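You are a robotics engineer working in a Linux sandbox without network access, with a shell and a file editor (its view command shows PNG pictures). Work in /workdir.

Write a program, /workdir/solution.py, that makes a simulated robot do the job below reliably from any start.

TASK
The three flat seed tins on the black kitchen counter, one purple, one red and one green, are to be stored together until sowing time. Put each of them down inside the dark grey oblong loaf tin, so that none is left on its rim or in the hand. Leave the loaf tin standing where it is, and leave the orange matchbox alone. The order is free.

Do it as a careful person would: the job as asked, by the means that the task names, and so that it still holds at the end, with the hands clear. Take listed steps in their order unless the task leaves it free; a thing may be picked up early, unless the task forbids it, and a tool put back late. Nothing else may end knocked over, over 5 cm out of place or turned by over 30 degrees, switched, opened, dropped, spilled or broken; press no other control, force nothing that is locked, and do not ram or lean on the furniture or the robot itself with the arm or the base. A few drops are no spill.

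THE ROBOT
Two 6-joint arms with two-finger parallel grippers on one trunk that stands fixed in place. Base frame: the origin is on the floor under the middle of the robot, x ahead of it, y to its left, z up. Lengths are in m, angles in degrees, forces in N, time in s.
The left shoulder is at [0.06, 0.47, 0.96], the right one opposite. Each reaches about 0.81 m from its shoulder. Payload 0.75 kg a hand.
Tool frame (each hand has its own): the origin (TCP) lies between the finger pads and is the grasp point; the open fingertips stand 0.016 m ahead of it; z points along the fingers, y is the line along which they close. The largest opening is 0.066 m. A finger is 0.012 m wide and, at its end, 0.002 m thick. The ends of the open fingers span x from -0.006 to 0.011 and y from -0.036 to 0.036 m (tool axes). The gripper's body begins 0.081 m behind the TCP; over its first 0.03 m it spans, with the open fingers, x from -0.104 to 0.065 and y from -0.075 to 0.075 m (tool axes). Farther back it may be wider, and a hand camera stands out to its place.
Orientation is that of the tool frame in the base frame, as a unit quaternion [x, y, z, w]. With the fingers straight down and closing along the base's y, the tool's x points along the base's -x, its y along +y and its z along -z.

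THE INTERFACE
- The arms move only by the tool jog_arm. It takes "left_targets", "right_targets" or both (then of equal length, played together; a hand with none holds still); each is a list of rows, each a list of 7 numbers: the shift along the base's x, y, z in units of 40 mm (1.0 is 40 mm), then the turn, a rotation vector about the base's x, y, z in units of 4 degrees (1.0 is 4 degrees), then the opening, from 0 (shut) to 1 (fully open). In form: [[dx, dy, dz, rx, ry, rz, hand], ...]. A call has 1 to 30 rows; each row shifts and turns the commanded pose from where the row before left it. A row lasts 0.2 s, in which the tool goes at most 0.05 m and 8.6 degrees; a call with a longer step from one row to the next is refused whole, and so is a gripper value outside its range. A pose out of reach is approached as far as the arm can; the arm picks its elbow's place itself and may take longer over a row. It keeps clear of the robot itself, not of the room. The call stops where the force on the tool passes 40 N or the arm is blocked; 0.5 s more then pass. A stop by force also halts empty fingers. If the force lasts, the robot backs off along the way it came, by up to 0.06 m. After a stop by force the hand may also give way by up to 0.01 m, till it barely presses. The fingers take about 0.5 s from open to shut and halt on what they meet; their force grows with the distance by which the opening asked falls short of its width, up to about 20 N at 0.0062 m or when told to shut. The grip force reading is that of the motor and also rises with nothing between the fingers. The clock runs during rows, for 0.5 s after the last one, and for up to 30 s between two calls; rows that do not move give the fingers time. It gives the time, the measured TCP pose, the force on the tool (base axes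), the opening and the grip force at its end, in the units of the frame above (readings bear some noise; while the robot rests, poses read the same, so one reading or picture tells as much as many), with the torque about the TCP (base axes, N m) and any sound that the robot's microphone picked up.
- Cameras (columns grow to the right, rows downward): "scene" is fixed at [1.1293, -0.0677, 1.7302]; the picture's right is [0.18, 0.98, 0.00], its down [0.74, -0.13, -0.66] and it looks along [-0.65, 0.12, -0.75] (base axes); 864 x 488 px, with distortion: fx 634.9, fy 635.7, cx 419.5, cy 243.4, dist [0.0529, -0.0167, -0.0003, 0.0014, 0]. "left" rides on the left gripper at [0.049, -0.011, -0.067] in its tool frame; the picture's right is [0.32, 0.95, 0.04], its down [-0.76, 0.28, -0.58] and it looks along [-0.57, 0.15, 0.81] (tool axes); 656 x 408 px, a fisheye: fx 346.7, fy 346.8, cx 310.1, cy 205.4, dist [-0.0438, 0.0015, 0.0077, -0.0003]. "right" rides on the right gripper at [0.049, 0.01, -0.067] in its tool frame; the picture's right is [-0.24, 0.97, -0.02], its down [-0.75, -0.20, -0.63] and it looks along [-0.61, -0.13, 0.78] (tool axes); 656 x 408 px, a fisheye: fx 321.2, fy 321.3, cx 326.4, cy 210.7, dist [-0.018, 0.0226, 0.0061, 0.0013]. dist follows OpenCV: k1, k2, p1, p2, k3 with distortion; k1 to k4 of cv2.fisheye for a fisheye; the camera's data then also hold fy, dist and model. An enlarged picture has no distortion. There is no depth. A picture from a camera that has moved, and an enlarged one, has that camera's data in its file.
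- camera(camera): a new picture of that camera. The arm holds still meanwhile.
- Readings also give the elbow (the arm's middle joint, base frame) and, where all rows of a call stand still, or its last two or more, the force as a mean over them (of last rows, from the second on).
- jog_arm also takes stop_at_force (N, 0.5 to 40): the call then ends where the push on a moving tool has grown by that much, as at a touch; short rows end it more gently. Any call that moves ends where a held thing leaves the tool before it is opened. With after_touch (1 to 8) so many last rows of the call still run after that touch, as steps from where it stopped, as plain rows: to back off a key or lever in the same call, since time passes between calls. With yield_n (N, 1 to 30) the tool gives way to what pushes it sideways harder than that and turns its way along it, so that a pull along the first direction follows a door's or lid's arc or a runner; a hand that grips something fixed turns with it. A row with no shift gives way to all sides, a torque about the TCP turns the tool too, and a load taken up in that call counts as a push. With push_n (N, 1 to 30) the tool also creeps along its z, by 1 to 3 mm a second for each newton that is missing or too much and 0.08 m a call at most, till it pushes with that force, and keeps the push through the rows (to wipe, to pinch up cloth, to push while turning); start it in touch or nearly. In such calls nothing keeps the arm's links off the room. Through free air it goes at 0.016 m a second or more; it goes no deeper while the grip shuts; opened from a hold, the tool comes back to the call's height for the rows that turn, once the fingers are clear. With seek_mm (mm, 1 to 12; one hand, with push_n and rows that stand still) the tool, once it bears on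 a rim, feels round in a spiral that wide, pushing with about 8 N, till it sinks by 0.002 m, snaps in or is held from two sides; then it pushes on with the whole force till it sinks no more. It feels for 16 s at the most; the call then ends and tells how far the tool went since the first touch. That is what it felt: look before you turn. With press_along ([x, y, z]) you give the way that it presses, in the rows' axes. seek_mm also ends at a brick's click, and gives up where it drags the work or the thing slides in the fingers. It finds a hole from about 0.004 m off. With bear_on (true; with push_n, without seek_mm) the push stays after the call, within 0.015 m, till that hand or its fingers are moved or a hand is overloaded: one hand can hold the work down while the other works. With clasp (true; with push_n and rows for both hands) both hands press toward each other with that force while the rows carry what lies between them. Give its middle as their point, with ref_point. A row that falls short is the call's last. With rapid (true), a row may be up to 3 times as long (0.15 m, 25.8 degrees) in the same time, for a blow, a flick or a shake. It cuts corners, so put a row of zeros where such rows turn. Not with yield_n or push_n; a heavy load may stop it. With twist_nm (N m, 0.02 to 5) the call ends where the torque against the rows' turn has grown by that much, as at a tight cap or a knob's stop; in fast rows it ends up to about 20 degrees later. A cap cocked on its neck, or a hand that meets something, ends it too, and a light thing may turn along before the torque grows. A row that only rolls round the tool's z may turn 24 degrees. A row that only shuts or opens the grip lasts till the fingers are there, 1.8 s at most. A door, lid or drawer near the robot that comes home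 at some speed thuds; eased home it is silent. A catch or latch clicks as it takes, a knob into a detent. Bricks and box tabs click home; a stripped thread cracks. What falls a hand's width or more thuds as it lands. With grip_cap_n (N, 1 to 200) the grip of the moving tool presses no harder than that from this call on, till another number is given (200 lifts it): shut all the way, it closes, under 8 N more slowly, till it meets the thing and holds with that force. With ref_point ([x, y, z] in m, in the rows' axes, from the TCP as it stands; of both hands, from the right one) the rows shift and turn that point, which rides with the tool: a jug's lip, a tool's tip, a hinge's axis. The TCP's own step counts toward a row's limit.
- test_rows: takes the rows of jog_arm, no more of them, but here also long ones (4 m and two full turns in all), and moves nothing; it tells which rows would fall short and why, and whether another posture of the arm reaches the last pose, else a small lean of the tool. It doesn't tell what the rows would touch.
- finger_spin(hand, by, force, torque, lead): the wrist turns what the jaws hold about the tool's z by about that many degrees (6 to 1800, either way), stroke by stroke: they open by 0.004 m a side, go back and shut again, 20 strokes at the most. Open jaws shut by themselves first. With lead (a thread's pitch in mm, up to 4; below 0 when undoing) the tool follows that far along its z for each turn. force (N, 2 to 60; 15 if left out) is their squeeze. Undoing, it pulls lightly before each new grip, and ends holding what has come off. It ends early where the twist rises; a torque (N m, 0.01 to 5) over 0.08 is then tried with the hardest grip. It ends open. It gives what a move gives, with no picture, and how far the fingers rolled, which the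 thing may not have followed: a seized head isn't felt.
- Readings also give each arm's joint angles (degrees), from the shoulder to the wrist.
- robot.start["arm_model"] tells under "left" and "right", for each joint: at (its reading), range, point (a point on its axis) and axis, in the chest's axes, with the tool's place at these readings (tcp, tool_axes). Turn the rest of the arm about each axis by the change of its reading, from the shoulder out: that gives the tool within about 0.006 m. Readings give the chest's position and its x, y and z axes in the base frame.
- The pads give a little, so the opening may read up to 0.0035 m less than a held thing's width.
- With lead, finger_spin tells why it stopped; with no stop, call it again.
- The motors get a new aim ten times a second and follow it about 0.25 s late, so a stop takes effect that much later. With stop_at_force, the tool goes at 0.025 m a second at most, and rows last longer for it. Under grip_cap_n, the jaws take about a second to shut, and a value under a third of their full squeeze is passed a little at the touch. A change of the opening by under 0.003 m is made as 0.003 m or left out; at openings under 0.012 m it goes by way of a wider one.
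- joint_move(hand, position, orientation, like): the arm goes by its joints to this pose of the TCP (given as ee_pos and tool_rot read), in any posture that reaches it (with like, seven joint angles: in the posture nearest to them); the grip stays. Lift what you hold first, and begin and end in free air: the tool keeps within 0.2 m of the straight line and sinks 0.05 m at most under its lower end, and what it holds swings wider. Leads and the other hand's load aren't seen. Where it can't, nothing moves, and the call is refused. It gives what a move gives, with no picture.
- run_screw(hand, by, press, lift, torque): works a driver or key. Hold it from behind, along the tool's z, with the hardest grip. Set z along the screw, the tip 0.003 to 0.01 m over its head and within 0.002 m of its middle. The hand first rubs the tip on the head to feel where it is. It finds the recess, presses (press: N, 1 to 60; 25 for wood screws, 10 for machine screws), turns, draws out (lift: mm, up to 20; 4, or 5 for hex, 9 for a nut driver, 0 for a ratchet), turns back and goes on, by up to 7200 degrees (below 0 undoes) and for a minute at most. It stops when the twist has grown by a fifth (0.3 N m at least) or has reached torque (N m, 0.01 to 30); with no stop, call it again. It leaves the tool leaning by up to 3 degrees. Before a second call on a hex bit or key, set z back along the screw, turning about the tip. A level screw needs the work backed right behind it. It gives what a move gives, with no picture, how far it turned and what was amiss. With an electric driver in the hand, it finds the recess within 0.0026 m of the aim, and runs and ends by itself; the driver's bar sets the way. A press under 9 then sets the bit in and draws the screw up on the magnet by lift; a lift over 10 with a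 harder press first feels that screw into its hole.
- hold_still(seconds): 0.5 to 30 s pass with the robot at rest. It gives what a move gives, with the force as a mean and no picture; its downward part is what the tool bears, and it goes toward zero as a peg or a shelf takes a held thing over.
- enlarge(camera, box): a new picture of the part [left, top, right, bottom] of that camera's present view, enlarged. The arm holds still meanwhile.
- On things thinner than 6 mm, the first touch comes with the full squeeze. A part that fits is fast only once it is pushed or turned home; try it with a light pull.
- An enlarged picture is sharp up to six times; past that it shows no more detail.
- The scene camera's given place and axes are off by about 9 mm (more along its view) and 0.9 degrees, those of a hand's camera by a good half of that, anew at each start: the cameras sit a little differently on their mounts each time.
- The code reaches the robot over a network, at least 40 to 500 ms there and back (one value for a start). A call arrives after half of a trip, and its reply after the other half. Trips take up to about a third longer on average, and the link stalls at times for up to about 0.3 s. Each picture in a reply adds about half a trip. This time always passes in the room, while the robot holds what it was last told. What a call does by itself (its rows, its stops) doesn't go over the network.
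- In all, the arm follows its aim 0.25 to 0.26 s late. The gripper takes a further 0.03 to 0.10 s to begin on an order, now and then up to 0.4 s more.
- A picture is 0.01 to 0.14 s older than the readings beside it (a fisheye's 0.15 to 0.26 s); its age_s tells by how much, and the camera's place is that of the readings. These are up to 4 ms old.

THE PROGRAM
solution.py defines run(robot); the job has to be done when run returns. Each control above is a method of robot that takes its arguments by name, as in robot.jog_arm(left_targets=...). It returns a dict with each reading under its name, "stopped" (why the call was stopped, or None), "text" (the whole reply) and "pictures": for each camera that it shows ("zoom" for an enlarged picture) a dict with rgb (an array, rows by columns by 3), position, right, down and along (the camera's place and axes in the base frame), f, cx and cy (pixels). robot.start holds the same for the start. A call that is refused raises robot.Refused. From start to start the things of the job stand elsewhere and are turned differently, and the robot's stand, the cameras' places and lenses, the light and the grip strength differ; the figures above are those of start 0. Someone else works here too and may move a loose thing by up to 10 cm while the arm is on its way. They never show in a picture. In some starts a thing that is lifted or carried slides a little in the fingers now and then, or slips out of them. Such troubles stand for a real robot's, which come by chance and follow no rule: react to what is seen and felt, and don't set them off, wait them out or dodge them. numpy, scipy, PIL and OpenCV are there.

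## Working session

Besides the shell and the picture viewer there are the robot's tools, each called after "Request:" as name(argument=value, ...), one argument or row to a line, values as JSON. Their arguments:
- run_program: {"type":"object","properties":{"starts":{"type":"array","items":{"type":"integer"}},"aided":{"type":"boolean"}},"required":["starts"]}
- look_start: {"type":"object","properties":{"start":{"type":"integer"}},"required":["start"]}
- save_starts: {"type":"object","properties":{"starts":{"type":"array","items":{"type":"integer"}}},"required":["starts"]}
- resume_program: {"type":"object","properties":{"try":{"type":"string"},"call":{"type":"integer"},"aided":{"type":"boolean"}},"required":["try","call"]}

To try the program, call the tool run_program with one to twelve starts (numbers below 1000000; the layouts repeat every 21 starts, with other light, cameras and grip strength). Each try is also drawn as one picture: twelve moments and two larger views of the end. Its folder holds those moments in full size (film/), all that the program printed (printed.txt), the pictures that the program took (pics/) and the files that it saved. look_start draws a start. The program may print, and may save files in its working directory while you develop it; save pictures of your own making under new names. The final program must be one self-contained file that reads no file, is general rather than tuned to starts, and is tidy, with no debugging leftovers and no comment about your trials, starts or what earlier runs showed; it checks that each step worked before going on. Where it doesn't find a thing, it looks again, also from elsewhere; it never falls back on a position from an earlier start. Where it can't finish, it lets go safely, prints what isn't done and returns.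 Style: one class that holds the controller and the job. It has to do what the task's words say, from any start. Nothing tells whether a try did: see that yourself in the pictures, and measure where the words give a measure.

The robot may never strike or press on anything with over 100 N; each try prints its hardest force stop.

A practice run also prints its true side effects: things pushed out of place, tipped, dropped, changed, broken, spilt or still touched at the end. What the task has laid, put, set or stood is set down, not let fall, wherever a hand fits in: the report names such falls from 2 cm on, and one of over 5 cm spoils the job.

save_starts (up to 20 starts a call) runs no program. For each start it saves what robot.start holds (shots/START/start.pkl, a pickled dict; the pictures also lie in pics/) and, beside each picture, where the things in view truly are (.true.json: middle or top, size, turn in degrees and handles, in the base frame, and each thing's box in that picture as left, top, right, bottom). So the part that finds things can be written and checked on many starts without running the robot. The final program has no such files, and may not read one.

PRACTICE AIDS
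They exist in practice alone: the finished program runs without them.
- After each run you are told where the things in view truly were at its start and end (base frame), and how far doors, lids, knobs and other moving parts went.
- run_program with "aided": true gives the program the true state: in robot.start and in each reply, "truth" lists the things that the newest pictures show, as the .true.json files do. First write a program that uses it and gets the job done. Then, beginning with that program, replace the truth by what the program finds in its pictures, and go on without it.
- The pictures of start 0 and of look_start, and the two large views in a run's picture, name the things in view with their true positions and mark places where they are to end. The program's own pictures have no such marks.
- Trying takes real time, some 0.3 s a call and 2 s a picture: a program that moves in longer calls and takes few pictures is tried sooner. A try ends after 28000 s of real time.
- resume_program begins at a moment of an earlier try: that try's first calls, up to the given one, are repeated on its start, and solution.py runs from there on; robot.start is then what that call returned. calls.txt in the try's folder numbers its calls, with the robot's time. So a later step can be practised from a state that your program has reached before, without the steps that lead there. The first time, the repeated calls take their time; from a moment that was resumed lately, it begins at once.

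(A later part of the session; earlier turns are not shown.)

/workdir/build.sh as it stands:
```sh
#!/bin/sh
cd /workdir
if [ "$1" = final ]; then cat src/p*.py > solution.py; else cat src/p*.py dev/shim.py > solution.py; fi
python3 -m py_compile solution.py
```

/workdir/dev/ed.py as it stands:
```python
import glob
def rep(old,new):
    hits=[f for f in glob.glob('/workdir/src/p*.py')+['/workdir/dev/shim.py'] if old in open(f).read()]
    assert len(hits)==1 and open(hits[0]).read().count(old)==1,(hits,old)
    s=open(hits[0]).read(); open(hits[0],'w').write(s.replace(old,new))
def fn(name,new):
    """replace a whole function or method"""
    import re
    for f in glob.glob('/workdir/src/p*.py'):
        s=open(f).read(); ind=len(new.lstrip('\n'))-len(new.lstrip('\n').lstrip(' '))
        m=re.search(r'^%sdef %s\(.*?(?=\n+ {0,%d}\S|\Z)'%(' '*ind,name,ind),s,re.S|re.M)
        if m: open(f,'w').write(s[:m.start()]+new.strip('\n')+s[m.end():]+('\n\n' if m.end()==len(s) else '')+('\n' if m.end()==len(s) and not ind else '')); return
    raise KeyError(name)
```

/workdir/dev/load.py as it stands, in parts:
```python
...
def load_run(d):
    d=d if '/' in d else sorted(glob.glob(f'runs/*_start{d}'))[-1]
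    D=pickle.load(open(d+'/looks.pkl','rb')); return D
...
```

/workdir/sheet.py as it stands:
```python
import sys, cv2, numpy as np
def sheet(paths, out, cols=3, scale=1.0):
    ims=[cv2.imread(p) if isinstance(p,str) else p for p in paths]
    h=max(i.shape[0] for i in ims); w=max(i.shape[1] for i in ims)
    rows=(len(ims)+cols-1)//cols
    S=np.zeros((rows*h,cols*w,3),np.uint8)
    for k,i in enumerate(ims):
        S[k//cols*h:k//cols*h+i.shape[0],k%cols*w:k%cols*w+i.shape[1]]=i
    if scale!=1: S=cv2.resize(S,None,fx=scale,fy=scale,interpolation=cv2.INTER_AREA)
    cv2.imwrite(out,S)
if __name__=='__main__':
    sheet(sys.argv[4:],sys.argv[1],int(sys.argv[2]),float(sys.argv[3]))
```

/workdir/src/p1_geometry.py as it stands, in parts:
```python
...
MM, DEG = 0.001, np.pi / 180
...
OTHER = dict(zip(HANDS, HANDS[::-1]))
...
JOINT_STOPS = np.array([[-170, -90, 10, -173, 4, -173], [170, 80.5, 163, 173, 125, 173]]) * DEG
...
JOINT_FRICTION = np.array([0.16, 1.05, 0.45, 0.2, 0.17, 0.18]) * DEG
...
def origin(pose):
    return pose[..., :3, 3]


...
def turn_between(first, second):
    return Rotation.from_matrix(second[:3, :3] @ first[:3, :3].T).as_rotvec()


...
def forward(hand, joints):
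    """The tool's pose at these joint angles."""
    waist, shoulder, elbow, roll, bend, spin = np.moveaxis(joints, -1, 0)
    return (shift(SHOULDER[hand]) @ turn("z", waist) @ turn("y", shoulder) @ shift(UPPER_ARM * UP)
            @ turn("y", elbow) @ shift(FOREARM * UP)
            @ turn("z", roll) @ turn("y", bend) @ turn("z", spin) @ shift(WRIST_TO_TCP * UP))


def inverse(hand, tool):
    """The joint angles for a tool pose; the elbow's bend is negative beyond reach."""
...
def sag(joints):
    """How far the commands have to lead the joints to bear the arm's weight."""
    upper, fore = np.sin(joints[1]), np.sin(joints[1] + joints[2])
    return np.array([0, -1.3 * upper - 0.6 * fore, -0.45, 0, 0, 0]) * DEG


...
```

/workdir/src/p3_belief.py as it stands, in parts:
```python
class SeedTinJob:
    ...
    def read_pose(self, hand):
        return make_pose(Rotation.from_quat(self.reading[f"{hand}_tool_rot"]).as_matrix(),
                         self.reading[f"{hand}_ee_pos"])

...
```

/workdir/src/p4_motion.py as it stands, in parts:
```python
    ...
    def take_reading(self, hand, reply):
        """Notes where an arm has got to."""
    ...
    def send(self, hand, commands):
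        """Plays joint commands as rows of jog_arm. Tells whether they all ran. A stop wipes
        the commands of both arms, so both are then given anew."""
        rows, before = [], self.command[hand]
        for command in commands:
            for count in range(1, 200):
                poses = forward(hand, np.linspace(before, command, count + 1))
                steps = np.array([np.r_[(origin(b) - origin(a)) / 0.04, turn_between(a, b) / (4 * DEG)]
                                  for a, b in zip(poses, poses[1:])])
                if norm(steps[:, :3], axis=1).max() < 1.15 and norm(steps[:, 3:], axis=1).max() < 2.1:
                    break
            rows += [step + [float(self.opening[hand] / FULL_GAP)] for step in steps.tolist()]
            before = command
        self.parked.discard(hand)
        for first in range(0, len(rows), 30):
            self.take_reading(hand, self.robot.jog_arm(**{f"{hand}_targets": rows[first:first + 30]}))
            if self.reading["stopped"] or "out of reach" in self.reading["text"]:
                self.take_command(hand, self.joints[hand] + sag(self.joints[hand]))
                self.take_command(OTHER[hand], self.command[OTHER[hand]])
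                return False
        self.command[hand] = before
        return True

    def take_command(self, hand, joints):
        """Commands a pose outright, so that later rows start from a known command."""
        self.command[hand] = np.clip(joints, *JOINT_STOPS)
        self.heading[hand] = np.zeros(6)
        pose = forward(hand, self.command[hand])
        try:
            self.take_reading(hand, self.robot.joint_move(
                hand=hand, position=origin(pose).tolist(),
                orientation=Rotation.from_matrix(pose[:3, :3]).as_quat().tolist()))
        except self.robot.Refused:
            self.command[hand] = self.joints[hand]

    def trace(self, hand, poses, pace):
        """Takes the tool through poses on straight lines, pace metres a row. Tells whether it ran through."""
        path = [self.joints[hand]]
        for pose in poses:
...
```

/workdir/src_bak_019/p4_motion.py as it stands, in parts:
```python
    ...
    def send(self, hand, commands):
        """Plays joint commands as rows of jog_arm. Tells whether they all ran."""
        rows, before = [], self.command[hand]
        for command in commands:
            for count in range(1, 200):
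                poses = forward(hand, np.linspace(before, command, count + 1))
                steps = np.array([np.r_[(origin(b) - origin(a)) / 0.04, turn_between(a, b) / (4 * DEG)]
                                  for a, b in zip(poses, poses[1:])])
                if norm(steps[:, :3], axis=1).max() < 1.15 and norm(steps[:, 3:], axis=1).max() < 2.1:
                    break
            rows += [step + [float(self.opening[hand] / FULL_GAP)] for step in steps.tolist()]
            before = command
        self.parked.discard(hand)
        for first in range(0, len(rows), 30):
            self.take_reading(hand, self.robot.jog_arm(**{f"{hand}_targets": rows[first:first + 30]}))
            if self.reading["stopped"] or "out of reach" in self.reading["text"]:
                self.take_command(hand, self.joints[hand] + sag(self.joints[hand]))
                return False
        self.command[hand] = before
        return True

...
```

View /workdir/runs/020_start46/film.png

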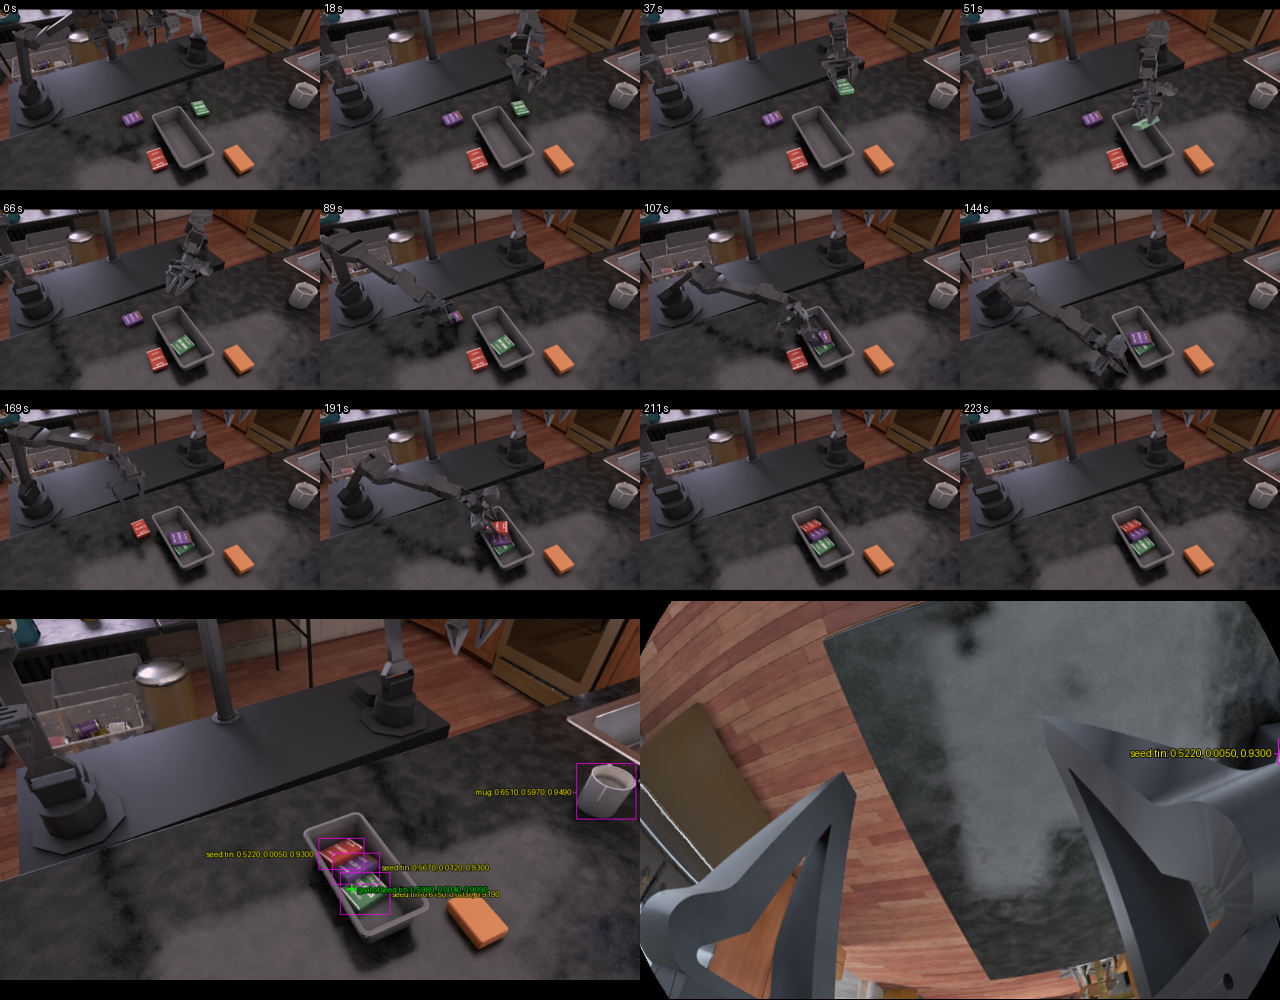

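```bash
cd /workdir && cat dev/t_offs.py; python3 dev/t_offs.py 'runs/020*'; grep -v '^      err' runs/020_start75/log.txt | cut -c1-200 | sed -n 28,48p; python3 dev/t_offs.py 'runs/019*'
```

```text
exec(open('dev/load.py').read())
np.set_printoptions(precision=2,suppress=True,linewidth=220,sign=' ',floatmode='fixed')
import collections
out=collections.defaultdict(list)
for d in sorted(sum([glob.glob(g) for g in sys.argv[1:]],[])):
    D=load_run(d); state={h:'fresh' for h in HANDS}; acc=collections.defaultdict(list)
    for m in D['moves']:
        h=m['hand']
        if not m['ok']: state[h]='own stop'; state[OTHER[h]]='other stopped'; continue
        A=forward(h,m['cmd'][-1]); B=forward(h,m['q']+sag(m['q'])+JOINT_FRICTION*m['h'])
        acc[h,state[h]].append(np.r_[(origin(B)-origin(A))/MM,turn_between(A,B)/DEG])
    for k,v in acc.items():
        if len(v)>6: out[k].append(np.mean(v,0))
for k in sorted(out): print(k,len(out[k]),'mean',np.mean(out[k],0),'sd',np.std(out[k],0))
('left', 'fresh') 2 mean [-0.10 -0.13  0.24  0.06 -0.02 -0.04] sd [ 0.20  0.11  0.48  0.03  0.04  0.10]
('left', 'other stopped') 2 mean [ 1.62 -0.05 -0.27 -0.24 -0.02 -0.08] sd [ 1.09  0.07  1.01  0.06  0.03  0.12]
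('right', 'fresh') 3 mean [ 0.12 -0.25  1.43  0.04 -0.15  0.01] sd [ 0.25  0.57  0.32  0.09  0.13  0.01]
('right', 'own stop') 2 mean [ 1.90  0.35 -6.98  0.34 -0.14 -0.17] sd [ 1.77  0.93  7.40  0.50  0.06  0.16]
  put 3.7 -46.7 176.9 28.0 7.7 cost 3 tin z 17 held 2.6 -0.0 14.7 pitch 28
   move #24 r z 44 e_tool 0.4 -0.1 -2.7 dz 2.6 q [ 35  62  23  19  70 121] F -9.5 -6.5 0.9 gap 54.7 
  put 3.7 -46.8 176.9 27.9 7.7 cost 3 tin z 17 held 2.6 -0.0 14.7 pitch 28
   move #25 r z 29 e_tool 0.5 0.4 -2.1 dz 2.1 q [ 35  63  23  19  70 121] F -1.9 -1.8 4.0 gap 54.7 
   move #26 r z 29 e_tool -0.5 -0.0 0.9 dz -1.1 q [ 35  64  21  19  71 121] F -30.7 -20.0 -6.5 gap 54.7 
   fingers #27 61.7 -> 61.9 0.0 tin 54.7 74.2 18.6
put True
  !! 28 jog_arm stopped in row 5 (right hand): the force on the tool passed its limit at 40 N (the readings are from after the stop); the commanded pose is now the measured one []
   move #30 r z 118 e_tool -40.9 -16.6 59.7 dz -74.3 q [ 35  63  21  19  71 122] F -20.8 -13.2 -8.0 gap 61.9 STOPPED
stop(force)
  !! 31 jog_arm stopped in row 5 (right hand): the force on the tool passed its limit at 40 N (the readings are from after the stop); the commanded pose is now the measured one []
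   move #33 r z 118 e_tool -34.0 -13.2 47.6 dz -59.9 q [ 35  61  23  19  70 122] F -1.3 -0.3 -3.6 gap 61.9 STOPPED
stop(force)
   move #34 r z 118 e_tool -0.6 0.4 0.4 dz -0.5 q [ 35  57  20  19  71 123] F 20.2 13.6 3.0 gap 61.9 
   move #35 r z 118 e_tool -9.6 -5.3 17.5 dz -20.5 q [ 40  45  45   1  53 144] F 24.3 19.5 6.1 gap 65.7 
 look 11 #36 right  ['green', 'loaf', 'purple', 'red'] p/74/74/0 p/72/72/0 p/74/52/0 p/72/50/0 r/37/36/1 r/34/33/1 g/31/29/2 g/31/28/2 L/34/0.88/2 t0.2
   move #37 r z 118 e_tool -8.2 -5.7 14.4 dz -17.5 q [ 40  46  42   1  56 144] F -21.1 -17.2 -8.5 gap 65.7 
 look 12 #38 scene  ['green', 'loaf', 'purple', 'red'] L/64/0.98/2 p/67/59/1 p/65/57/0 p/67/42/0 p/65/40/0 r/74/61/1 r/75/62/1 FLAT/r/74/56/0 g/63/52/0 g/64/53/0 FLAT/g/63/48/0 t0.4
STORE red
   move #39 r z 118 e_tool -4.3 -3.1 10.9 dz -12.0 q [ 40  48  38   1  59 144] F -23.2 -20.2 -8.5 gap 65.7 
   move #40 r z 118 e_tool -6.3 -4.3 11.1 dz -13.4 q [ 40  48  38   1  59 144] F 16.1 13.3 1.7 gap 65.7 
('left', 'fresh') 8 mean [-0.30  0.06  0.48  0.01 -0.04  0.01] sd [ 0.56  0.24  0.87  0.07  0.12  0.06]
('left', 'other stopped') 3 mean [ 2.49 -0.25 -1.16 -0.12  0.13 -0.17] sd [ 0.65  0.57  0.51  0.40  0.25  0.19]
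('right', 'fresh') 9 mean [-0.03  0.10  0.82  0.04 -0.08  0.00] sd [ 0.35  0.47  0.59  0.10  0.06  0.04]
('right', 'other stopped') 1 mean [ 3.21 -0.26 -2.09  0.40 -0.39  0.07] sd [ 0.00  0.00  0.00  0.00  0.00  0.00]
('right', 'own stop') 5 mean [ 0.01  0.07  0.37 -0.04 -0.08  0.04] sd [ 0.43  0.35  1.31  0.08  0.15  0.07]
```

```bash
cd /workdir && cat > /tmp/e2.py <<'EOF'
exec(open('/workdir/dev/ed.py').read())
rep('''                self.take_command(OTHER[hand], self.command[OTHER[hand]])
''','')
rep('''        """Plays joint commands as rows of jog_arm. Tells whether they all ran. A stop wipes
        the commands of both arms, so both are then given anew."""''','''        """Plays joint commands as rows of jog_arm. Tells whether they all ran."""''')
fn('take_command','''
    def take_command(self, hand, joints):
        """Commands a pose outright, so that later rows start from a known command.
        The other arm's command thereby becomes its measured pose."""
        other = OTHER[hand]
        self.command[other] = self.joints[other] = inverse(other, self.read_pose(other))
        self.command[hand], self.heading[hand] = np.clip(joints, *JOINT_STOPS), np.zeros(6)
        pose = forward(hand, self.command[hand])
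        try:
            self.take_reading(hand, self.robot.joint_move(
                hand=hand, position=origin(pose).tolist(),
                orientation=Rotation.from_matrix(pose[:3, :3]).as_quat().tolist()))
        except self.robot.Refused:
            self.command[hand] = self.joints[hand]
''')
EOF
python3 /tmp/e2.py && ./build.sh; sed -n 20,24p runs/019_start75/calls.txt
```

```text
20 44.5 s enlarge
21 48.6 s jog_arm
22 49.6 s joint_move
23 51.1 s jog_arm
24 53.7 s jog_arm
```

Request:
run_program(
  starts=[75,51,62,63,64,65,66,68],
  aided=true,
)

```text
start 75: the program ran to its end; ended at 271 s after 133 calls; force stops 2, the hardest at 40 N; side effects: none; picture: runs/021_start75/film.png
truly, at the start (base frame, m): seed tin middle [0.396, -0.284, 0.918], turned -172.0 degrees; loaf tin top [0.515, -0.041, 0.913], turned -180.0 degrees; seed tin middle [0.558, -0.157, 0.918], turned -103.0 degrees; seed tin middle [0.493, 0.082, 0.918], turned 159.0 degrees; loaf tin middle [0.515, -0.041, 0.945], turned -180.0 degrees; mug middle [0.566, 0.654, 0.953], turned 141.0 degrees
truly, at the end (base frame, m): seed tin middle [0.56, -0.035, 0.922], turned -7.0 degrees; loaf tin top [0.514, -0.041, 0.913], turned -180.0 degrees; seed tin middle [0.452, -0.047, 0.922], turned 1.0 degrees; seed tin middle [0.452, -0.045, 0.94], turned 179.0 degrees; mug middle [0.566, 0.654, 0.953], turned 141.0 degrees
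truly, parts that move: peninsula second drawer slides from 0 (shut) to 410 (open) mm: 43.2 at the start, 43.2 to 43.2 on the way, 43.2 at the end
The purple tin slipped from the fingers.
The red tin slipped from the fingers.
Done: all three seed tins lie inside the loaf tin.
P stop(stopped in row 8 (right hand): the held thing left the tool; the commanded pose is now the) NOPICK P ok stop(force) stop(force) R slide R stop(stopped in row 13 (right hand): the held thing left the tool; the commanded pose is now th) NOPICK R ok G ok | calls 133 looks 51 clock 270.0 cpu 42

start 51: the program ran to its end; ended at 194 s after 105 calls; force stops 0; side effects: none; picture: runs/021_start51/film.png
truly, at the start (base frame, m): seed tin middle [0.474, -0.179, 0.922], turned -175.0 degrees; loaf tin top [0.624, -0.021, 0.917], turned 175.0 degrees; seed tin middle [0.58, -0.18, 0.922], turned 17.0 degrees; seed tin middle [0.57, 0.129, 0.922], turned -51.0 degrees; loaf tin middle [0.624, -0.021, 0.947], turned 175.0 degrees
truly, at the end (base frame, m): seed tin middle [0.599, -0.02, 0.926], turned -12.0 degrees; loaf tin top [0.624, -0.022, 0.917], turned 174.0 degrees; seed tin middle [0.603, -0.02, 0.944], turned -21.0 degrees; seed tin middle [0.583, -0.017, 0.961], turned -135.0 degrees
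truly, parts that move: peninsula second drawer slides from 0 (shut) to 410 (open) mm: 0 at the start, 0 to 0 on the way, 0 at the end
The purple tin slipped from the fingers.
Done: all three seed tins lie inside the loaf tin.
P stop(stopped in row 7 (right hand): the held thing left the tool; the commanded pose is now the) NOPICK P ok R ok G ok | calls 105 looks 42 clock 193.4 cpu 24

start 62: the program ran to its end; ended at 145 s after 82 calls; force stops 0; side effects: none; picture: runs/021_start62/film.png
truly, at the start (base frame, m): seed tin middle [0.412, -0.388, 0.917], turned 28.0 degrees; loaf tin top [0.544, -0.241, 0.911], turned 174.0 degrees; seed tin middle [0.635, -0.393, 0.917], turned 124.0 degrees; seed tin middle [0.559, -0.094, 0.917], turned 15.0 degrees; loaf tin middle [0.544, -0.241, 0.943], turned 174.0 degrees
truly, at the end (base frame, m): seed tin middle [0.602, -0.246, 0.921], turned -7.0 degrees; loaf tin top [0.544, -0.241, 0.911], turned 174.0 degrees; seed tin middle [0.503, -0.236, 0.921], turned 174.0 degrees; seed tin middle [0.498, -0.235, 0.94], turned 0.0 degrees; loaf tin middle [0.544, -0.241, 0.943], turned 174.0 degrees
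truly, parts that move: peninsula second drawer slides from 0 (shut) to 410 (open) mm: 0 at the start, 0 to 0 on the way, 0 at the end
Done: all three seed tins lie inside the loaf tin.
P ok R ok G ok | calls 82 looks 37 clock 144.2 cpu 19

start 63: the program ran to its end; ended at 239 s after 109 calls; force stops 0; side effects: none; picture: runs/021_start63/film.png
truly, at the start (base frame, m): seed tin middle [0.451, -0.245, 0.915], turned 68.0 degrees; loaf tin top [0.619, -0.074, 0.911], turned 168.0 degrees; seed tin middle [0.66, -0.239, 0.915], turned -21.0 degrees; seed tin middle [0.575, 0.086, 0.915], turned -63.0 degrees; loaf tin middle [0.619, -0.074, 0.944], turned 168.0 degrees
truly, at the end (base frame, m): seed tin middle [0.674, -0.086, 0.92], turned 149.0 degrees; loaf tin top [0.618, -0.075, 0.911], turned 168.0 degrees; seed tin middle [0.564, -0.058, 0.92], turned -10.0 degrees; seed tin middle [0.564, -0.052, 0.937], turned -14.0 degrees
Done: all three seed tins lie inside the loaf tin.
P ok R ok G slide G ok | calls 109 looks 41 clock 238.6 cpu 34

start 64: the program ran to its end; ended at 438 s after 228 calls; force stops 9, the hardest at 40 N; side effects: loaf tin was pushed out of place; picture: runs/021_start64/film.png
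truly, at the start (base frame, m): seed tin middle [0.478, -0.467, 0.928], turned -36.0 degrees; loaf tin top [0.548, -0.286, 0.924], turned 174.0 degrees; seed tin middle [0.591, -0.438, 0.928], turned -166.0 degrees; seed tin middle [0.558, -0.139, 0.928], turned -85.0 degrees; loaf tin middle [0.548, -0.286, 0.957], turned 174.0 degrees
truly, at the end (base frame, m): seed tin middle [0.612, -0.177, 0.933], turned -47.0 degrees; seed tin middle [0.599, -0.177, 0.95], turned -40.0 degrees; seed tin middle [0.67, -0.244, 0.933], turned -51.0 degrees
truly, parts that move: soap dispenser pump slides from 0 (shut) to 13 (open) mm: -0 at the start, -0 to -0 on the way, -0 at the end; tap lever turns from 0 (shut) to 40 (open) degrees: 0 at the start, 0 to 0 on the way, 0 at the end; tap spout turns from 0 (shut) to 60 (open) degrees: 0 at the start, 0 to 0 on the way, 0 at the end
Done: all three seed tins lie inside the loaf tin.
SEARCH purple loaf moved 30 loaf moved 16 SEARCH red SEARCH green SEARCH purple SEARCH red SEARCH green loaf moved 910 G loaf moved 19 ok P loaf moved 918 stop(force) loaf moved 887 refound green 21 @77 ok R refound purple 16 @84 loaf moved 890 stop(None) stop(force) stop(stopped in row 12 (right hand): the arm was blocked; the commanded pose is now the measure) loaf moved 837 stop(force) ok stop(force) stop(force) stop(force) stop(force) stop(force) stop(force) | calls 228 looks 106 clock 437.6 cpu 71

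start 65: the program ran to its end; ended at 214 s after 103 calls; force stops 0; side effects: none; picture: runs/021_start65/film.png
truly, at the start (base frame, m): seed tin middle [0.361, -0.132, 0.923], turned 48.0 degrees; loaf tin top [0.463, 0.005, 0.919], turned -174.0 degrees; seed tin middle [0.526, -0.106, 0.923], turned -170.0 degrees; seed tin middle [0.376, 0.125, 0.923], turned 3.0 degrees; loaf tin middle [0.463, 0.005, 0.95], turned -174.0 degrees; matchbox middle [0.596, 0.17, 0.928], turned 96.0 degrees
truly, at the end (base frame, m): seed tin middle [0.404, -0.008, 0.945], turned 13.0 degrees; loaf tin top [0.46, 0.003, 0.919], turned -174.0 degrees; seed tin middle [0.41, -0.002, 0.927], turned -174.0 degrees; seed tin middle [0.514, 0.006, 0.927], turned 7.0 degrees; mug middle [0.599, 0.617, 0.958], turned 136.0 degrees
Done: all three seed tins lie inside the loaf tin.
SEARCH purple G ok P SEARCH purple R ok P ok | calls 103 looks 45 clock 212.8 cpu 28

start 66: the program ran to its end; ended at 246 s after 116 calls; force stops 5, the hardest at 40 N; side effects: none; picture: runs/021_start66/film.png
truly, at the start (base frame, m): seed tin middle [0.517, -0.314, 0.911], turned 103.0 degrees; loaf tin top [0.577, -0.063, 0.906], turned -177.0 degrees; seed tin middle [0.632, -0.205, 0.911], turned 138.0 degrees; seed tin middle [0.55, 0.083, 0.911], turned -160.0 degrees; loaf tin middle [0.577, -0.063, 0.937], turned -177.0 degrees; mug middle [0.652, 0.449, 0.945], turned 142.0 degrees
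truly, at the end (base frame, m): seed tin middle [0.629, -0.056, 0.915], turned 176.0 degrees; loaf tin top [0.577, -0.063, 0.906], turned -177.0 degrees; seed tin middle [0.528, -0.065, 0.915], turned -180.0 degrees; seed tin middle [0.554, -0.067, 0.933], turned -154.0 degrees; mug middle [0.652, 0.449, 0.945], turned 142.0 degrees
truly, parts that move: peninsula top drawer slides from 0 (shut) to 410 (open) mm: 79 at the start, 79 to 79 on the way, 79 at the end
The red tin slipped from the fingers.
Done: all three seed tins lie inside the loaf tin.
P ok stop(force) stop(force) stop(force) R stop(stopped in row 13 (right hand): the held thing left the tool; the commanded pose is now th) NOPICK R stop(force) stop(force) ok G ok | calls 116 looks 42 clock 245.7 cpu 27

start 68: the program ran to its end; ended at 223 s after 119 calls; force stops 0; side effects: none; picture: runs/021_start68/film.png
truly, at the start (base frame, m): seed tin middle [0.435, -0.168, 0.926], turned 158.0 degrees; loaf tin top [0.568, -0.029, 0.92], turned -178.0 degrees; seed tin middle [0.61, -0.156, 0.926], turned -141.0 degrees; seed tin middle [0.509, 0.106, 0.926], turned 141.0 degrees; loaf tin middle [0.568, -0.029, 0.949], turned -178.0 degrees
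truly, at the end (base frame, m): seed tin middle [0.622, -0.024, 0.929], turned -18.0 degrees; loaf tin top [0.569, -0.029, 0.92], turned -178.0 degrees; seed tin middle [0.508, -0.033, 0.929], turned 1.0 degrees; seed tin middle [0.511, -0.042, 0.949], turned 179.0 degrees
truly, parts that move: peninsula top drawer slides from 0 (shut) to 410 (open) mm: 74.3 at the start, 74.3 to 74.3 on the way, 74.3 at the end
The purple tin slipped from the fingers.
Done: all three seed tins lie inside the loaf tin.
P stop(stopped in row 12 (right hand): the held thing left the tool; the commanded pose is now th) NOPICK P ok R slide R ok G ok | calls 119 looks 47 clock 222.6 cpu 40
```

```bash
cd /workdir && python3 dev/t_offs.py 'runs/021*'; grep -v 'move #' runs/021_start64/log.txt | cut -c1-200 | head -30; cat dev/show.py dev/t_first.py; python3 dev/show.py 64:0,1
```

```text
('left', 'fresh') 3 mean [-3.42  0.33  5.04  0.64 -0.10  0.26] sd [ 1.28  0.38  0.28  0.43  0.52  0.05]
('left', 'other stopped') 4 mean [-0.85  0.51  4.05  0.46 -0.23  0.06] sd [ 0.16  0.30  0.55  0.37  0.27  0.02]
('right', 'fresh') 5 mean [ 0.25 -0.20  1.50 -0.02 -0.10  0.02] sd [ 0.29  0.33  0.92  0.05  0.07  0.03]
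('right', 'own stop') 5 mean [ 0.00  0.03  0.88  0.01 -0.07  0.01] sd [ 0.37  0.33  0.84  0.10  0.08  0.07]
 look 0 #3 scene  ['loaf'] L/92/0.63/0 FLAT/g/81/0/2 t1.4
      err loaf 82.9 909.3 -10.8 1.7 size -21.9 -11.0 -5.0 | tin 55.0 75.0 18.0
SEARCH purple
 look 1 #4 scene  [] L/92/0.62/0 L/92/0.62/0 FLAT/g/81/0/2 t1.5
      err loaf 82.9 909.3 -10.8 1.7 size -21.9 -11.0 -5.0 | tin 55.0 75.0 18.0
  mount left -2.7 -1.4 -4.6 True
 look 2 #6 left  [] L/48/0.54/27 t0.4
      err loaf 82.9 909.3 -10.8 1.7 size -21.9 -11.0 -5.0 | tin 55.0 75.0 18.0
loaf moved 30
 look 3 #8 left  ['loaf'] L/42/0.69/10 t0.1
      err loaf 53.6 911.8 -12.7 1.9 size -22.3 -11.4 -5.2 | tin 55.0 75.0 18.0
 look 4 #10 left  [] L/47/0.34/18 t0.1
      err loaf 53.6 911.8 -12.7 1.9 size -22.3 -11.4 -5.2 | tin 55.0 75.0 18.0
 look 5 #12 left  [] L/34/0.56/0 t0.1
      err loaf 53.6 911.8 -12.7 1.9 size -22.3 -11.4 -5.2 | tin 55.0 75.0 18.0
 look 6 #14 left  [] L/0/0.0/0 t0.1
      err loaf 53.6 911.8 -12.7 1.9 size -22.3 -11.4 -5.2 | tin 55.0 75.0 18.0
loaf moved 16
 look 7 #16 left  ['loaf'] L/31/0.71/14 t0.1
      err loaf 67.4 910.3 -5.1 3.9 size -26.4 -14.2 -4.7 | tin 55.0 75.0 18.0
 look 8 #18 left  [] L/54/0.31/9 t0.1
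      err loaf 67.4 910.3 -5.1 3.9 size -26.4 -14.2 -4.7 | tin 55.0 75.0 18.0
 look 9 #20 left  [] L/29/0.48/1 t0.1
      err loaf 67.4 910.3 -5.1 3.9 size -26.4 -14.2 -4.7 | tin 55.0 75.0 18.0
 look 10 #21 scene  ['loaf'] L/92/0.65/0 L/92/0.62/0 FLAT/g/81/0/2 t1.6
      err loaf 68.2 910.2 -5.2 3.8 size -25.4 -13.7 -4.7 | tin 55.0 75.0 18.0
SEARCH red
 look 11 #23 scene  ['loaf'] L/92/0.64/0 L/92/0.63/0 FLAT/g/81/0/2 t1.5
      err loaf 68.4 909.8 -5.3 3.8 size -24.9 -13.5 -4.7 | tin 55.0 75.0 18.0
 look 12 #25 left  [] L/42/0.45/1 t0.1
exec(open('dev/load.py').read())
ims=[]
for a in sys.argv[1:]:
    run_,ks=a.split(':'); D=load_run(run_)
    for k in ks.split(','):
        j,l,pic=restore(D,int(k)); z=(2,'loaf',(656,408)) if l['camera']=='scene' and l['zoom_on'] is None else (.76,) if l['camera']=='scene' else ()
        ims.append(label(overlay(j,l['camera'],pic,*z),f"{run_}:{k} {''.join(s[0] for s in sorted(l['seen']))}"))
sheet(ims,'pics/a.png',3 if len(ims)!=4 else 2,.9)
exec(open('dev/load.py').read())
for i in range(int(sys.argv[1]),int(sys.argv[2])):
    s=start(i); j=SeedTinJob(SimpleNamespace(start=s,camera=lambda camera:s)); T,lf=things(i%21); t=time.time()
    seen=j.look('scene'); e=origin(j.pose('loaf'))[:2]-lf['centre'][:2]
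    E=[(norm(origin(j.pose(n))[:2]-t_['centre'][:2]-e)/MM,abs((j.value(n)[3]/DEG-t_['yaw']+90)%180-90)) for n,t_ in zip(TINS,T) if n in seen]
    bad=len(seen)<4 or np.max(np.array(E)*[1,3])>13
    if bad: print(i,set(TINS+('loaf',))-seen,np.array(E).ravel(),'mb',j.matchbox is not None,round(time.time()-t,1))
```

View /workdir/runs/021_start64/film.png

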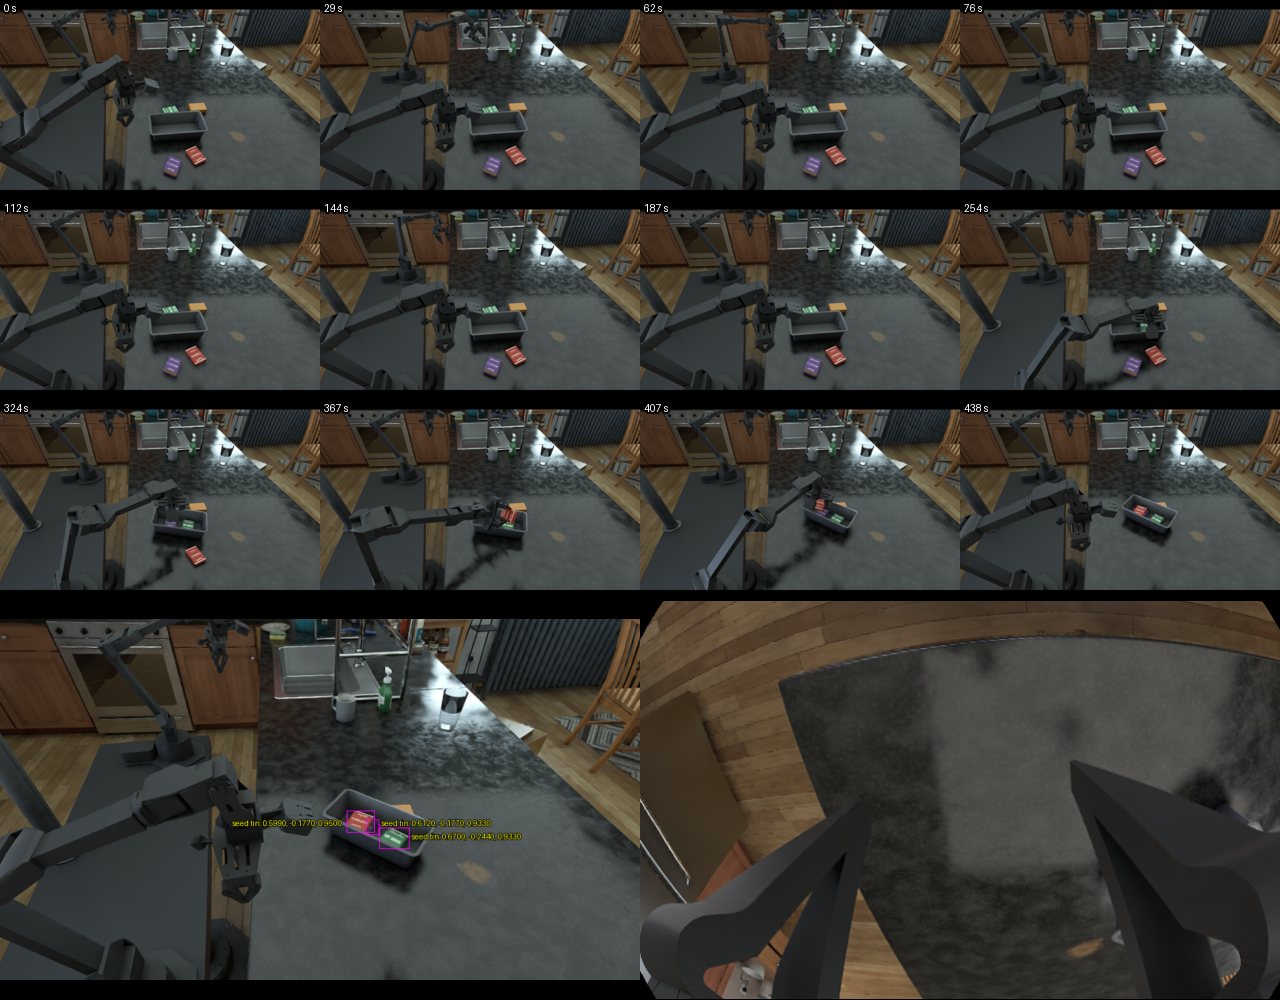

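```bash
cd /workdir && cat > dev/t_off2.py <<'EOF'
exec(open('dev/load.py').read())
np.set_printoptions(precision=1,suppress=True,linewidth=220,sign=' ',floatmode='fixed')
D=load_run(sys.argv[1]); a,b=map(int,sys.argv[2:4])
for m in D['moves']:
    if a<=m['n']<=b:
        h=m['hand']; A=forward(h,m['cmd'][-1]); B=forward(h,m['q']+sag(m['q'])+JOINT_FRICTION*m['h'])
        print(m['n'],h[0],int(m['ok']),len(m['cmd']),'cmd0',m['cmd'][0]/DEG,'cmd',m['cmd'][-1]/DEG,'q-c',(m['q']-m['cmd'][-1])/DEG,'off',np.r_[(origin(B)-origin(A))/MM,turn_between(A,B)/DEG], 'minel %.1f'%(m['cmd'][:,2].min()/DEG))
EOF
python3 dev/t_off2.py runs/020_start75 20 60; sed -n 26,38p runs/020_start75/calls.txt;  python3 dev/t_off2.py runs/020_start75 104 140
```

```text
21 r 1 9 cmd0 [  35.1   52.7   23.0   19.1   68.4  124.0] cmd [  35.2   58.3   22.1   19.1   70.2  122.3] q-c [ 0.1  0.6  0.5 -0.1  0.1  0.3] off [ 0.3 -0.4  2.5  0.2 -0.0 -0.1] minel 22.1
24 r 1 6 cmd0 [  35.2   58.1   22.2   19.0   70.3  122.5] cmd [  35.1   61.7   21.4   19.1   70.7  121.3] q-c [ 0.1 -0.0  1.5 -0.2 -0.5  0.0] off [-0.0 -1.0  4.4  0.2 -0.4  0.0] minel 21.4
25 r 1 7 cmd0 [  35.1   61.3   21.9   19.1   70.5  121.1] cmd [  35.1   63.3   21.2   19.2   70.6  120.9] q-c [ 0.1 -0.1  1.6 -0.2 -0.7  0.2] off [ 0.6 -0.9  5.7  0.4 -0.5 -0.2] minel 21.2
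26 r 1 3 cmd0 [  35.1   63.0   21.5   19.2   70.4  121.0] cmd [  35.1   63.5   21.0   19.2   70.8  120.9] q-c [ 0.1  0.7  0.2 -0.2  0.3  0.1] off [ 0.7 -0.6  3.7  0.1 -0.2  0.2] minel 21.0
30 r 0 10 cmd0 [  35.1   61.8   21.1   19.3   71.0  121.2] cmd [  35.2   54.0   19.9   18.8   70.6  123.7] q-c [ 0.0  8.7  1.6  0.0  0.7 -2.1] off [  2.9   2.9 -87.6  -5.5   6.0   1.9] minel 19.9
33 r 0 9 cmd0 [  35.2   60.0   21.5   18.9   71.1  121.9] cmd [  35.3   54.0   19.9   19.0   70.6  123.7] q-c [-0.1  6.6  3.1 -0.3 -0.3 -1.5] off [  3.9  -0.1 -73.5  -4.8   4.9   0.9] minel 19.9
34 r 1 7 cmd0 [  35.2   58.0   22.5   18.9   70.0  122.5] cmd [  35.3   53.9   19.9   19.2   70.6  123.7] q-c [-0.1  3.0  0.2 -0.1  0.4 -0.2] off [ 0.6 -1.0  1.0 -0.0  0.1  0.1] minel 19.9
35 r 1 7 cmd0 [  35.4   54.1   20.3   18.9   70.6  123.7] cmd [  40.0   40.9   45.0    0.1   52.7  143.9] q-c [-0.4  4.4 -0.0  0.7  0.2 -0.3] off [  3.5   0.6 -19.9  -0.8   1.6  -0.2] minel 20.3
37 r 1 4 cmd0 [  39.9   44.8   44.2    0.3   52.9  143.9] cmd [  39.9   45.0   39.9    0.3   57.1  143.9] q-c [-0.3  1.3  2.3  0.5 -1.2 -0.3] off [  1.1  -0.5 -16.7  -0.6   1.0  -0.1] minel 39.9
39 r 1 4 cmd0 [  39.9   45.5   41.2    0.3   56.1  143.9] cmd [  39.9   45.6   37.7    0.3   59.3  143.9] q-c [-0.3  2.2  0.4  0.5  0.1 -0.2] off [  2.5   1.0 -16.1  -0.8   1.3  -0.1] minel 37.7
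40 r 1 3 cmd0 [  39.9   44.5   38.3    0.3   59.2  143.9] cmd [  39.9   43.4   38.5    0.3   58.6  143.9] q-c [-0.3  4.4 -0.0  0.4  0.5 -0.2] off [  2.3   0.7 -20.5  -1.2   1.8  -0.1] minel 38.3
41 r 1 7 cmd0 [  39.6   44.2   38.5    0.8   59.1  143.9] cmd [  30.8   36.3   46.9    4.0   67.8  152.3] q-c [-0.2  4.1  0.8  0.6 -1.2 -0.8] off [  4.3   0.7 -19.9  -0.3   1.4   0.1] minel 38.5
43 r 1 3 cmd0 [  30.7   39.2   46.8    4.3   66.9  152.1] cmd [  30.7   39.4   44.4    4.2   69.1  152.2] q-c [-0.2  1.9  1.3  0.5 -0.6 -0.3] off [  3.0   0.0 -17.4  -0.2   1.6  -0.2] minel 44.4
45 r 1 37 cmd0 [  30.6   40.0   44.6    4.3   69.0  151.9] cmd [ 25.0  45.3  37.6  21.1  65.0 -57.4] q-c [ 0.1 -0.5  6.1  1.0 -5.3 -1.5] off [  2.7   0.7 -15.3   1.0  -1.1  -0.7] minel 37.6
46 r 1 6 cmd0 [ 25.1  43.8  42.3  21.5  60.3 -58.7] cmd [ 24.9  48.4  41.0  21.4  62.8 -59.3] q-c [ 0.1 -0.0  5.1  0.9 -5.2 -1.4] off [  3.2  -0.0 -14.1   0.9  -1.3  -0.7] minel 41.0
49 r 1 9 cmd0 [ 25.2  47.7  44.2  21.5  58.8 -60.0] cmd [ 27.1  53.5  36.9  20.6  60.7 -57.4] q-c [-0.1  0.1  5.1  0.9 -5.2 -1.5] off [  2.5   0.2 -14.9   0.6  -1.2  -0.7] minel 36.9
50 r 1 4 cmd0 [ 26.9  53.0  40.0  20.6  56.7 -57.8] cmd [ 26.7  53.8  36.6  20.6  60.9 -57.1] q-c [ 0.1  0.3  4.7  0.8 -5.0 -1.3] off [  3.7  -0.2 -14.4   0.6  -1.3  -0.8] minel 36.6
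51 r 1 5 cmd0 [ 26.8  53.7  39.2  20.5  57.2 -57.2] cmd [ 26.7  53.9  36.6  20.9  61.0 -57.0] q-c [ 0.0  0.4  5.3  1.2 -5.4 -1.7] off [  2.7   0.3 -18.7   1.0  -0.7  -0.9] minel 36.6
52 r 1 4 cmd0 [ 26.7  53.9  39.7  21.2  56.9 -57.9] cmd [ 26.7  55.0  38.1  21.1  59.1 -58.5] q-c [ 0.0  0.1  4.3  1.1 -5.3 -1.2] off [ 5.1  0.9 -8.7  1.5 -1.8 -1.0] minel 38.1
53 r 1 4 cmd0 [ 26.7  54.9  40.2  21.1  55.2 -58.5] cmd [ 26.8  55.2  38.1  20.9  59.1 -58.1] q-c [-0.1 -0.1  4.6  1.5 -6.0 -1.6] off [ 6.9 -0.4 -7.7  1.6 -2.3 -1.3] minel 38.1
54 r 1 4 cmd0 [ 26.9  55.0  40.5  21.2  54.4 -58.4] cmd [ 27.1  55.4  38.1  20.9  59.1 -58.0] q-c [-0.4 -0.1  4.2  1.3 -5.4 -1.5] off [ 6.2 -0.2 -5.4  1.5 -2.3 -1.1] minel 38.1
55 r 1 26 cmd0 [ 26.7  52.2  41.7  21.3  55.0 -58.7] cmd [ 23.7  39.7  63.0  25.4  50.3 -66.9] q-c [ 0.2  2.6  2.3  2.3 -4.2 -2.3] off [ 3.3  3.5 -8.5  1.6 -1.8 -0.5] minel 41.7
56 r 1 11 cmd0 [ 23.8  39.6  63.1  26.6  47.3 -68.0] cmd [ 24.1  36.2  49.7  21.7  62.7 -59.5] q-c [-0.4  2.3  5.4  1.8 -5.3 -2.3] off [  3.9   0.2 -19.1   1.0  -0.8  -0.5] minel 49.7
58 r 1 3 cmd0 [ 24.0  36.0  52.9  22.3  58.7 -60.5] cmd [ 24.0  35.9  51.0  21.9  60.5 -59.6] q-c [-0.2  2.4  5.1  1.2 -5.2 -1.8] off [  4.1   0.4 -18.6   0.6  -1.0  -0.7] minel 51.0
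59 r 1 4 cmd0 [ 24.1  35.8  53.8  21.9  56.6 -60.1] cmd [ 24.1  35.7  51.7  21.4  58.7 -59.1] q-c [-0.3  2.4  5.1  1.4 -5.1 -1.8] off [  3.4   0.0 -19.4   0.7  -0.7  -0.7] minel 51.7
60 r 1 11 cmd0 [ 24.1  38.5  54.6  21.6  54.9 -60.2] cmd [  40.9   41.5   44.5  -26.2   89.0 -109.6] q-c [-1.0  0.1  2.9  1.9 -3.9  1.1] off [  3.5   0.5 -14.4   2.1   0.2  -0.0] minel 42.2
26 52.7 s jog_arm
27 54.3 s jog_arm
28 56.1 s jog_arm
29 57.1 s joint_move
30 58.1 s joint_move
31 59.8 s jog_arm
32 60.8 s joint_move
33 61.9 s joint_move
34 64.1 s jog_arm
35 66.8 s jog_arm
36 67.0 s camera
37 68.9 s jog_arm
38 69.1 s camera
104 r 1 10 cmd0 [  36.2   40.0   53.7  -14.3   71.2 -120.8] cmd [  36.2   42.1   37.6  -12.8   87.2 -124.5] q-c [-0.6 -0.0  4.3  1.6 -3.7  0.4] off [  2.2   0.7 -14.8   1.7   0.6   0.1] minel 37.6
107 r 1 22 cmd0 [  36.1   39.2   41.3  -11.9   84.2 -124.0] cmd [ -0.8 -12.2  79.1  -0.1 109.9  -4.0] q-c [ 1.4 -0.3  5.4 -1.3 -4.6  0.9] off [  2.3   1.0 -15.3  -0.9  -1.6  -0.3] minel 41.3
108 l 1 20 cmd0 [ -0.3  -6.3  79.2  -0.1 108.8  -0.3] cmd [ -35.3   41.3   44.1  -17.6   72.7 -105.1] q-c [ 0.7  0.8  0.4 -0.7  0.0  0.8] off [ 2.7  0.8 -0.1 -0.6  0.3 -0.2] minel 44.1
110 l 1 3 cmd0 [ -35.0   41.7   43.4  -18.0   73.1 -104.8] cmd [ -35.0   41.9   41.1  -17.8   75.1 -105.4] q-c [ 0.4  1.2 -0.2 -0.4  0.2  0.5] off [ 3.1 -0.5 -0.8 -0.1  0.0 -0.2] minel 41.1
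111 l 1 4 cmd0 [ -34.6   42.2   40.6  -18.1   75.2 -104.9] cmd [ -28.7   44.8   37.6  -29.6   82.0 -102.3] q-c [ 0.1  1.1  0.2 -0.1 -0.3  0.1] off [ 3.9 -0.1 -0.7 -0.4 -0.2  0.1] minel 37.6
112 l 1 6 cmd0 [ -29.1   44.8   38.1  -29.4   81.8 -102.2] cmd [ -29.4   48.7   38.6  -28.7   82.9 -100.5] q-c [ 0.6  1.2 -0.3 -0.6  0.2  0.3] off [ 2.0  2.1 -4.2 -0.1  0.6 -0.2] minel 38.1
114 l 1 7 cmd0 [ -29.3   48.9   38.4  -28.9   83.0 -100.5] cmd [ -31.5   51.8   40.0  -28.2   79.7 -100.4] q-c [ 0.5  1.1 -0.9 -0.5  0.2  0.2] off [ 4.0  0.3 -0.1 -0.4 -0.3 -0.0] minel 38.4
115 l 1 3 cmd0 [ -31.6   51.7   39.7  -28.2   79.8 -100.4] cmd [ -31.5   51.8   40.2  -28.2   80.0 -100.5] q-c [ 0.4  1.4 -0.9 -0.3  0.3  0.3] off [ 2.2  0.5 -3.5  0.0  0.2 -0.4] minel 39.7
117 l 1 8 cmd0 [ -31.6   52.2   39.7  -28.5   80.2 -100.5] cmd [-32.7  52.2  44.2 -29.1  74.7 -99.4] q-c [ 0.5  1.6 -1.2 -0.1  0.8  0.3] off [ 3.2  0.4 -2.6 -0.1  0.2 -0.3] minel 39.7
120 l 1 13 cmd0 [-32.5  50.5  44.5 -29.7  74.3 -99.2] cmd [ -31.7   40.7   38.3  -30.7   77.9 -105.8] q-c [ 0.2  3.8 -0.8 -0.4  0.7  0.3] off [ 3.6 -0.5 -1.2 -0.3  0.4 -0.3] minel 38.3
123 l 1 8 cmd0 [ -31.9   43.2   37.3  -30.7   78.2 -106.1] cmd [ -46.8   49.4   27.2  -21.5   66.2 -137.6] q-c [ 0.6  1.0  0.4 -0.8 -0.3  1.0] off [ 4.5 -0.5 -0.2 -0.7 -0.4 -0.2] minel 27.2
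126 l 1 10 cmd0 [ -46.7   49.1   28.3  -21.8   65.6 -136.9] cmd [ -46.7   55.5   27.7  -21.6   68.0 -135.0] q-c [ 0.3  0.7  1.1 -0.4 -0.7  0.3] off [ 2.0  0.0 -1.0 -0.3 -0.3 -0.1] minel 27.7
129 l 1 6 cmd0 [ -46.7   55.3   28.0  -22.0   67.6 -134.9] cmd [ -46.6   58.9   27.7  -22.4   67.9 -134.3] q-c [ 0.3  0.5  1.3 -0.7 -0.7  0.8] off [ 0.3 -0.8  1.5 -0.8 -0.1 -0.5] minel 27.7
130 l 1 7 cmd0 [ -46.7   58.6   28.2  -22.6   67.5 -134.1] cmd [ -46.6   60.4   27.8  -22.1   67.7 -134.0] q-c [ 0.3  0.8  0.8 -0.5 -0.5  0.3] off [ 1.3 -0.7  0.4 -0.4 -0.2 -0.2] minel 27.8
132 l 1 11 cmd0 [ -46.7   58.3   28.5  -22.0   67.2 -134.4] cmd [ -46.7   49.8   27.0  -21.9   66.9 -137.5] q-c [ 0.4  3.3 -0.0 -0.5 -0.0  0.6] off [ 2.5 -0.9 -0.7 -0.3 -0.1 -0.2] minel 27.0
133 l 1 5 cmd0 [ -46.7   50.0   27.5  -21.8   66.7 -137.6] cmd [ -50.3   39.6   45.4   -5.2   55.4 -147.0] q-c [ 0.4  3.2 -0.1 -0.6 -0.6  0.7] off [ 3.3 -1.6 -4.5 -0.2 -0.1 -0.1] minel 27.5
136 l 1 27 cmd0 [ -49.9   39.6   45.6   -5.4   55.0 -146.5] cmd [  0.8 -12.3  80.1  -0.8 107.1   0.8] q-c [-0.5  1.8  0.8  0.1 -0.3 -0.3] off [ 2.2 -0.3 -1.4  0.2  0.2 -0.1] minel 45.6
137 r 1 18 cmd0 [  1.2 -11.6  82.2  -1.8 106.0  -3.2] cmd [ 20.1  41.2  42.7  26.6  84.5  68.6] q-c [ 0.2  1.4  1.8 -1.7 -1.3 -0.1] off [  2.9  -0.2 -16.3  -1.7   0.3  -0.3] minel 42.7
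139 r 1 4 cmd0 [ 20.7  42.1  42.5  24.7  84.6  68.6] cmd [ 20.7  42.4  39.6  24.7  87.0  69.6] q-c [ 0.1  1.4  2.0 -1.2 -1.4 -0.1] off [  2.5   0.2 -15.7  -1.2   0.6  -0.4] minel 39.6
140 r 1 8 cmd0 [ 20.9  42.9  39.5  22.8  86.9  69.1] cmd [ 36.4  40.1  38.7 -13.0  90.0  55.4] q-c [ 0.1  3.2  2.4 -1.1 -2.2  1.5] off [  3.5   0.6 -17.4  -1.2  -0.3  -0.7] minel 36.0
```

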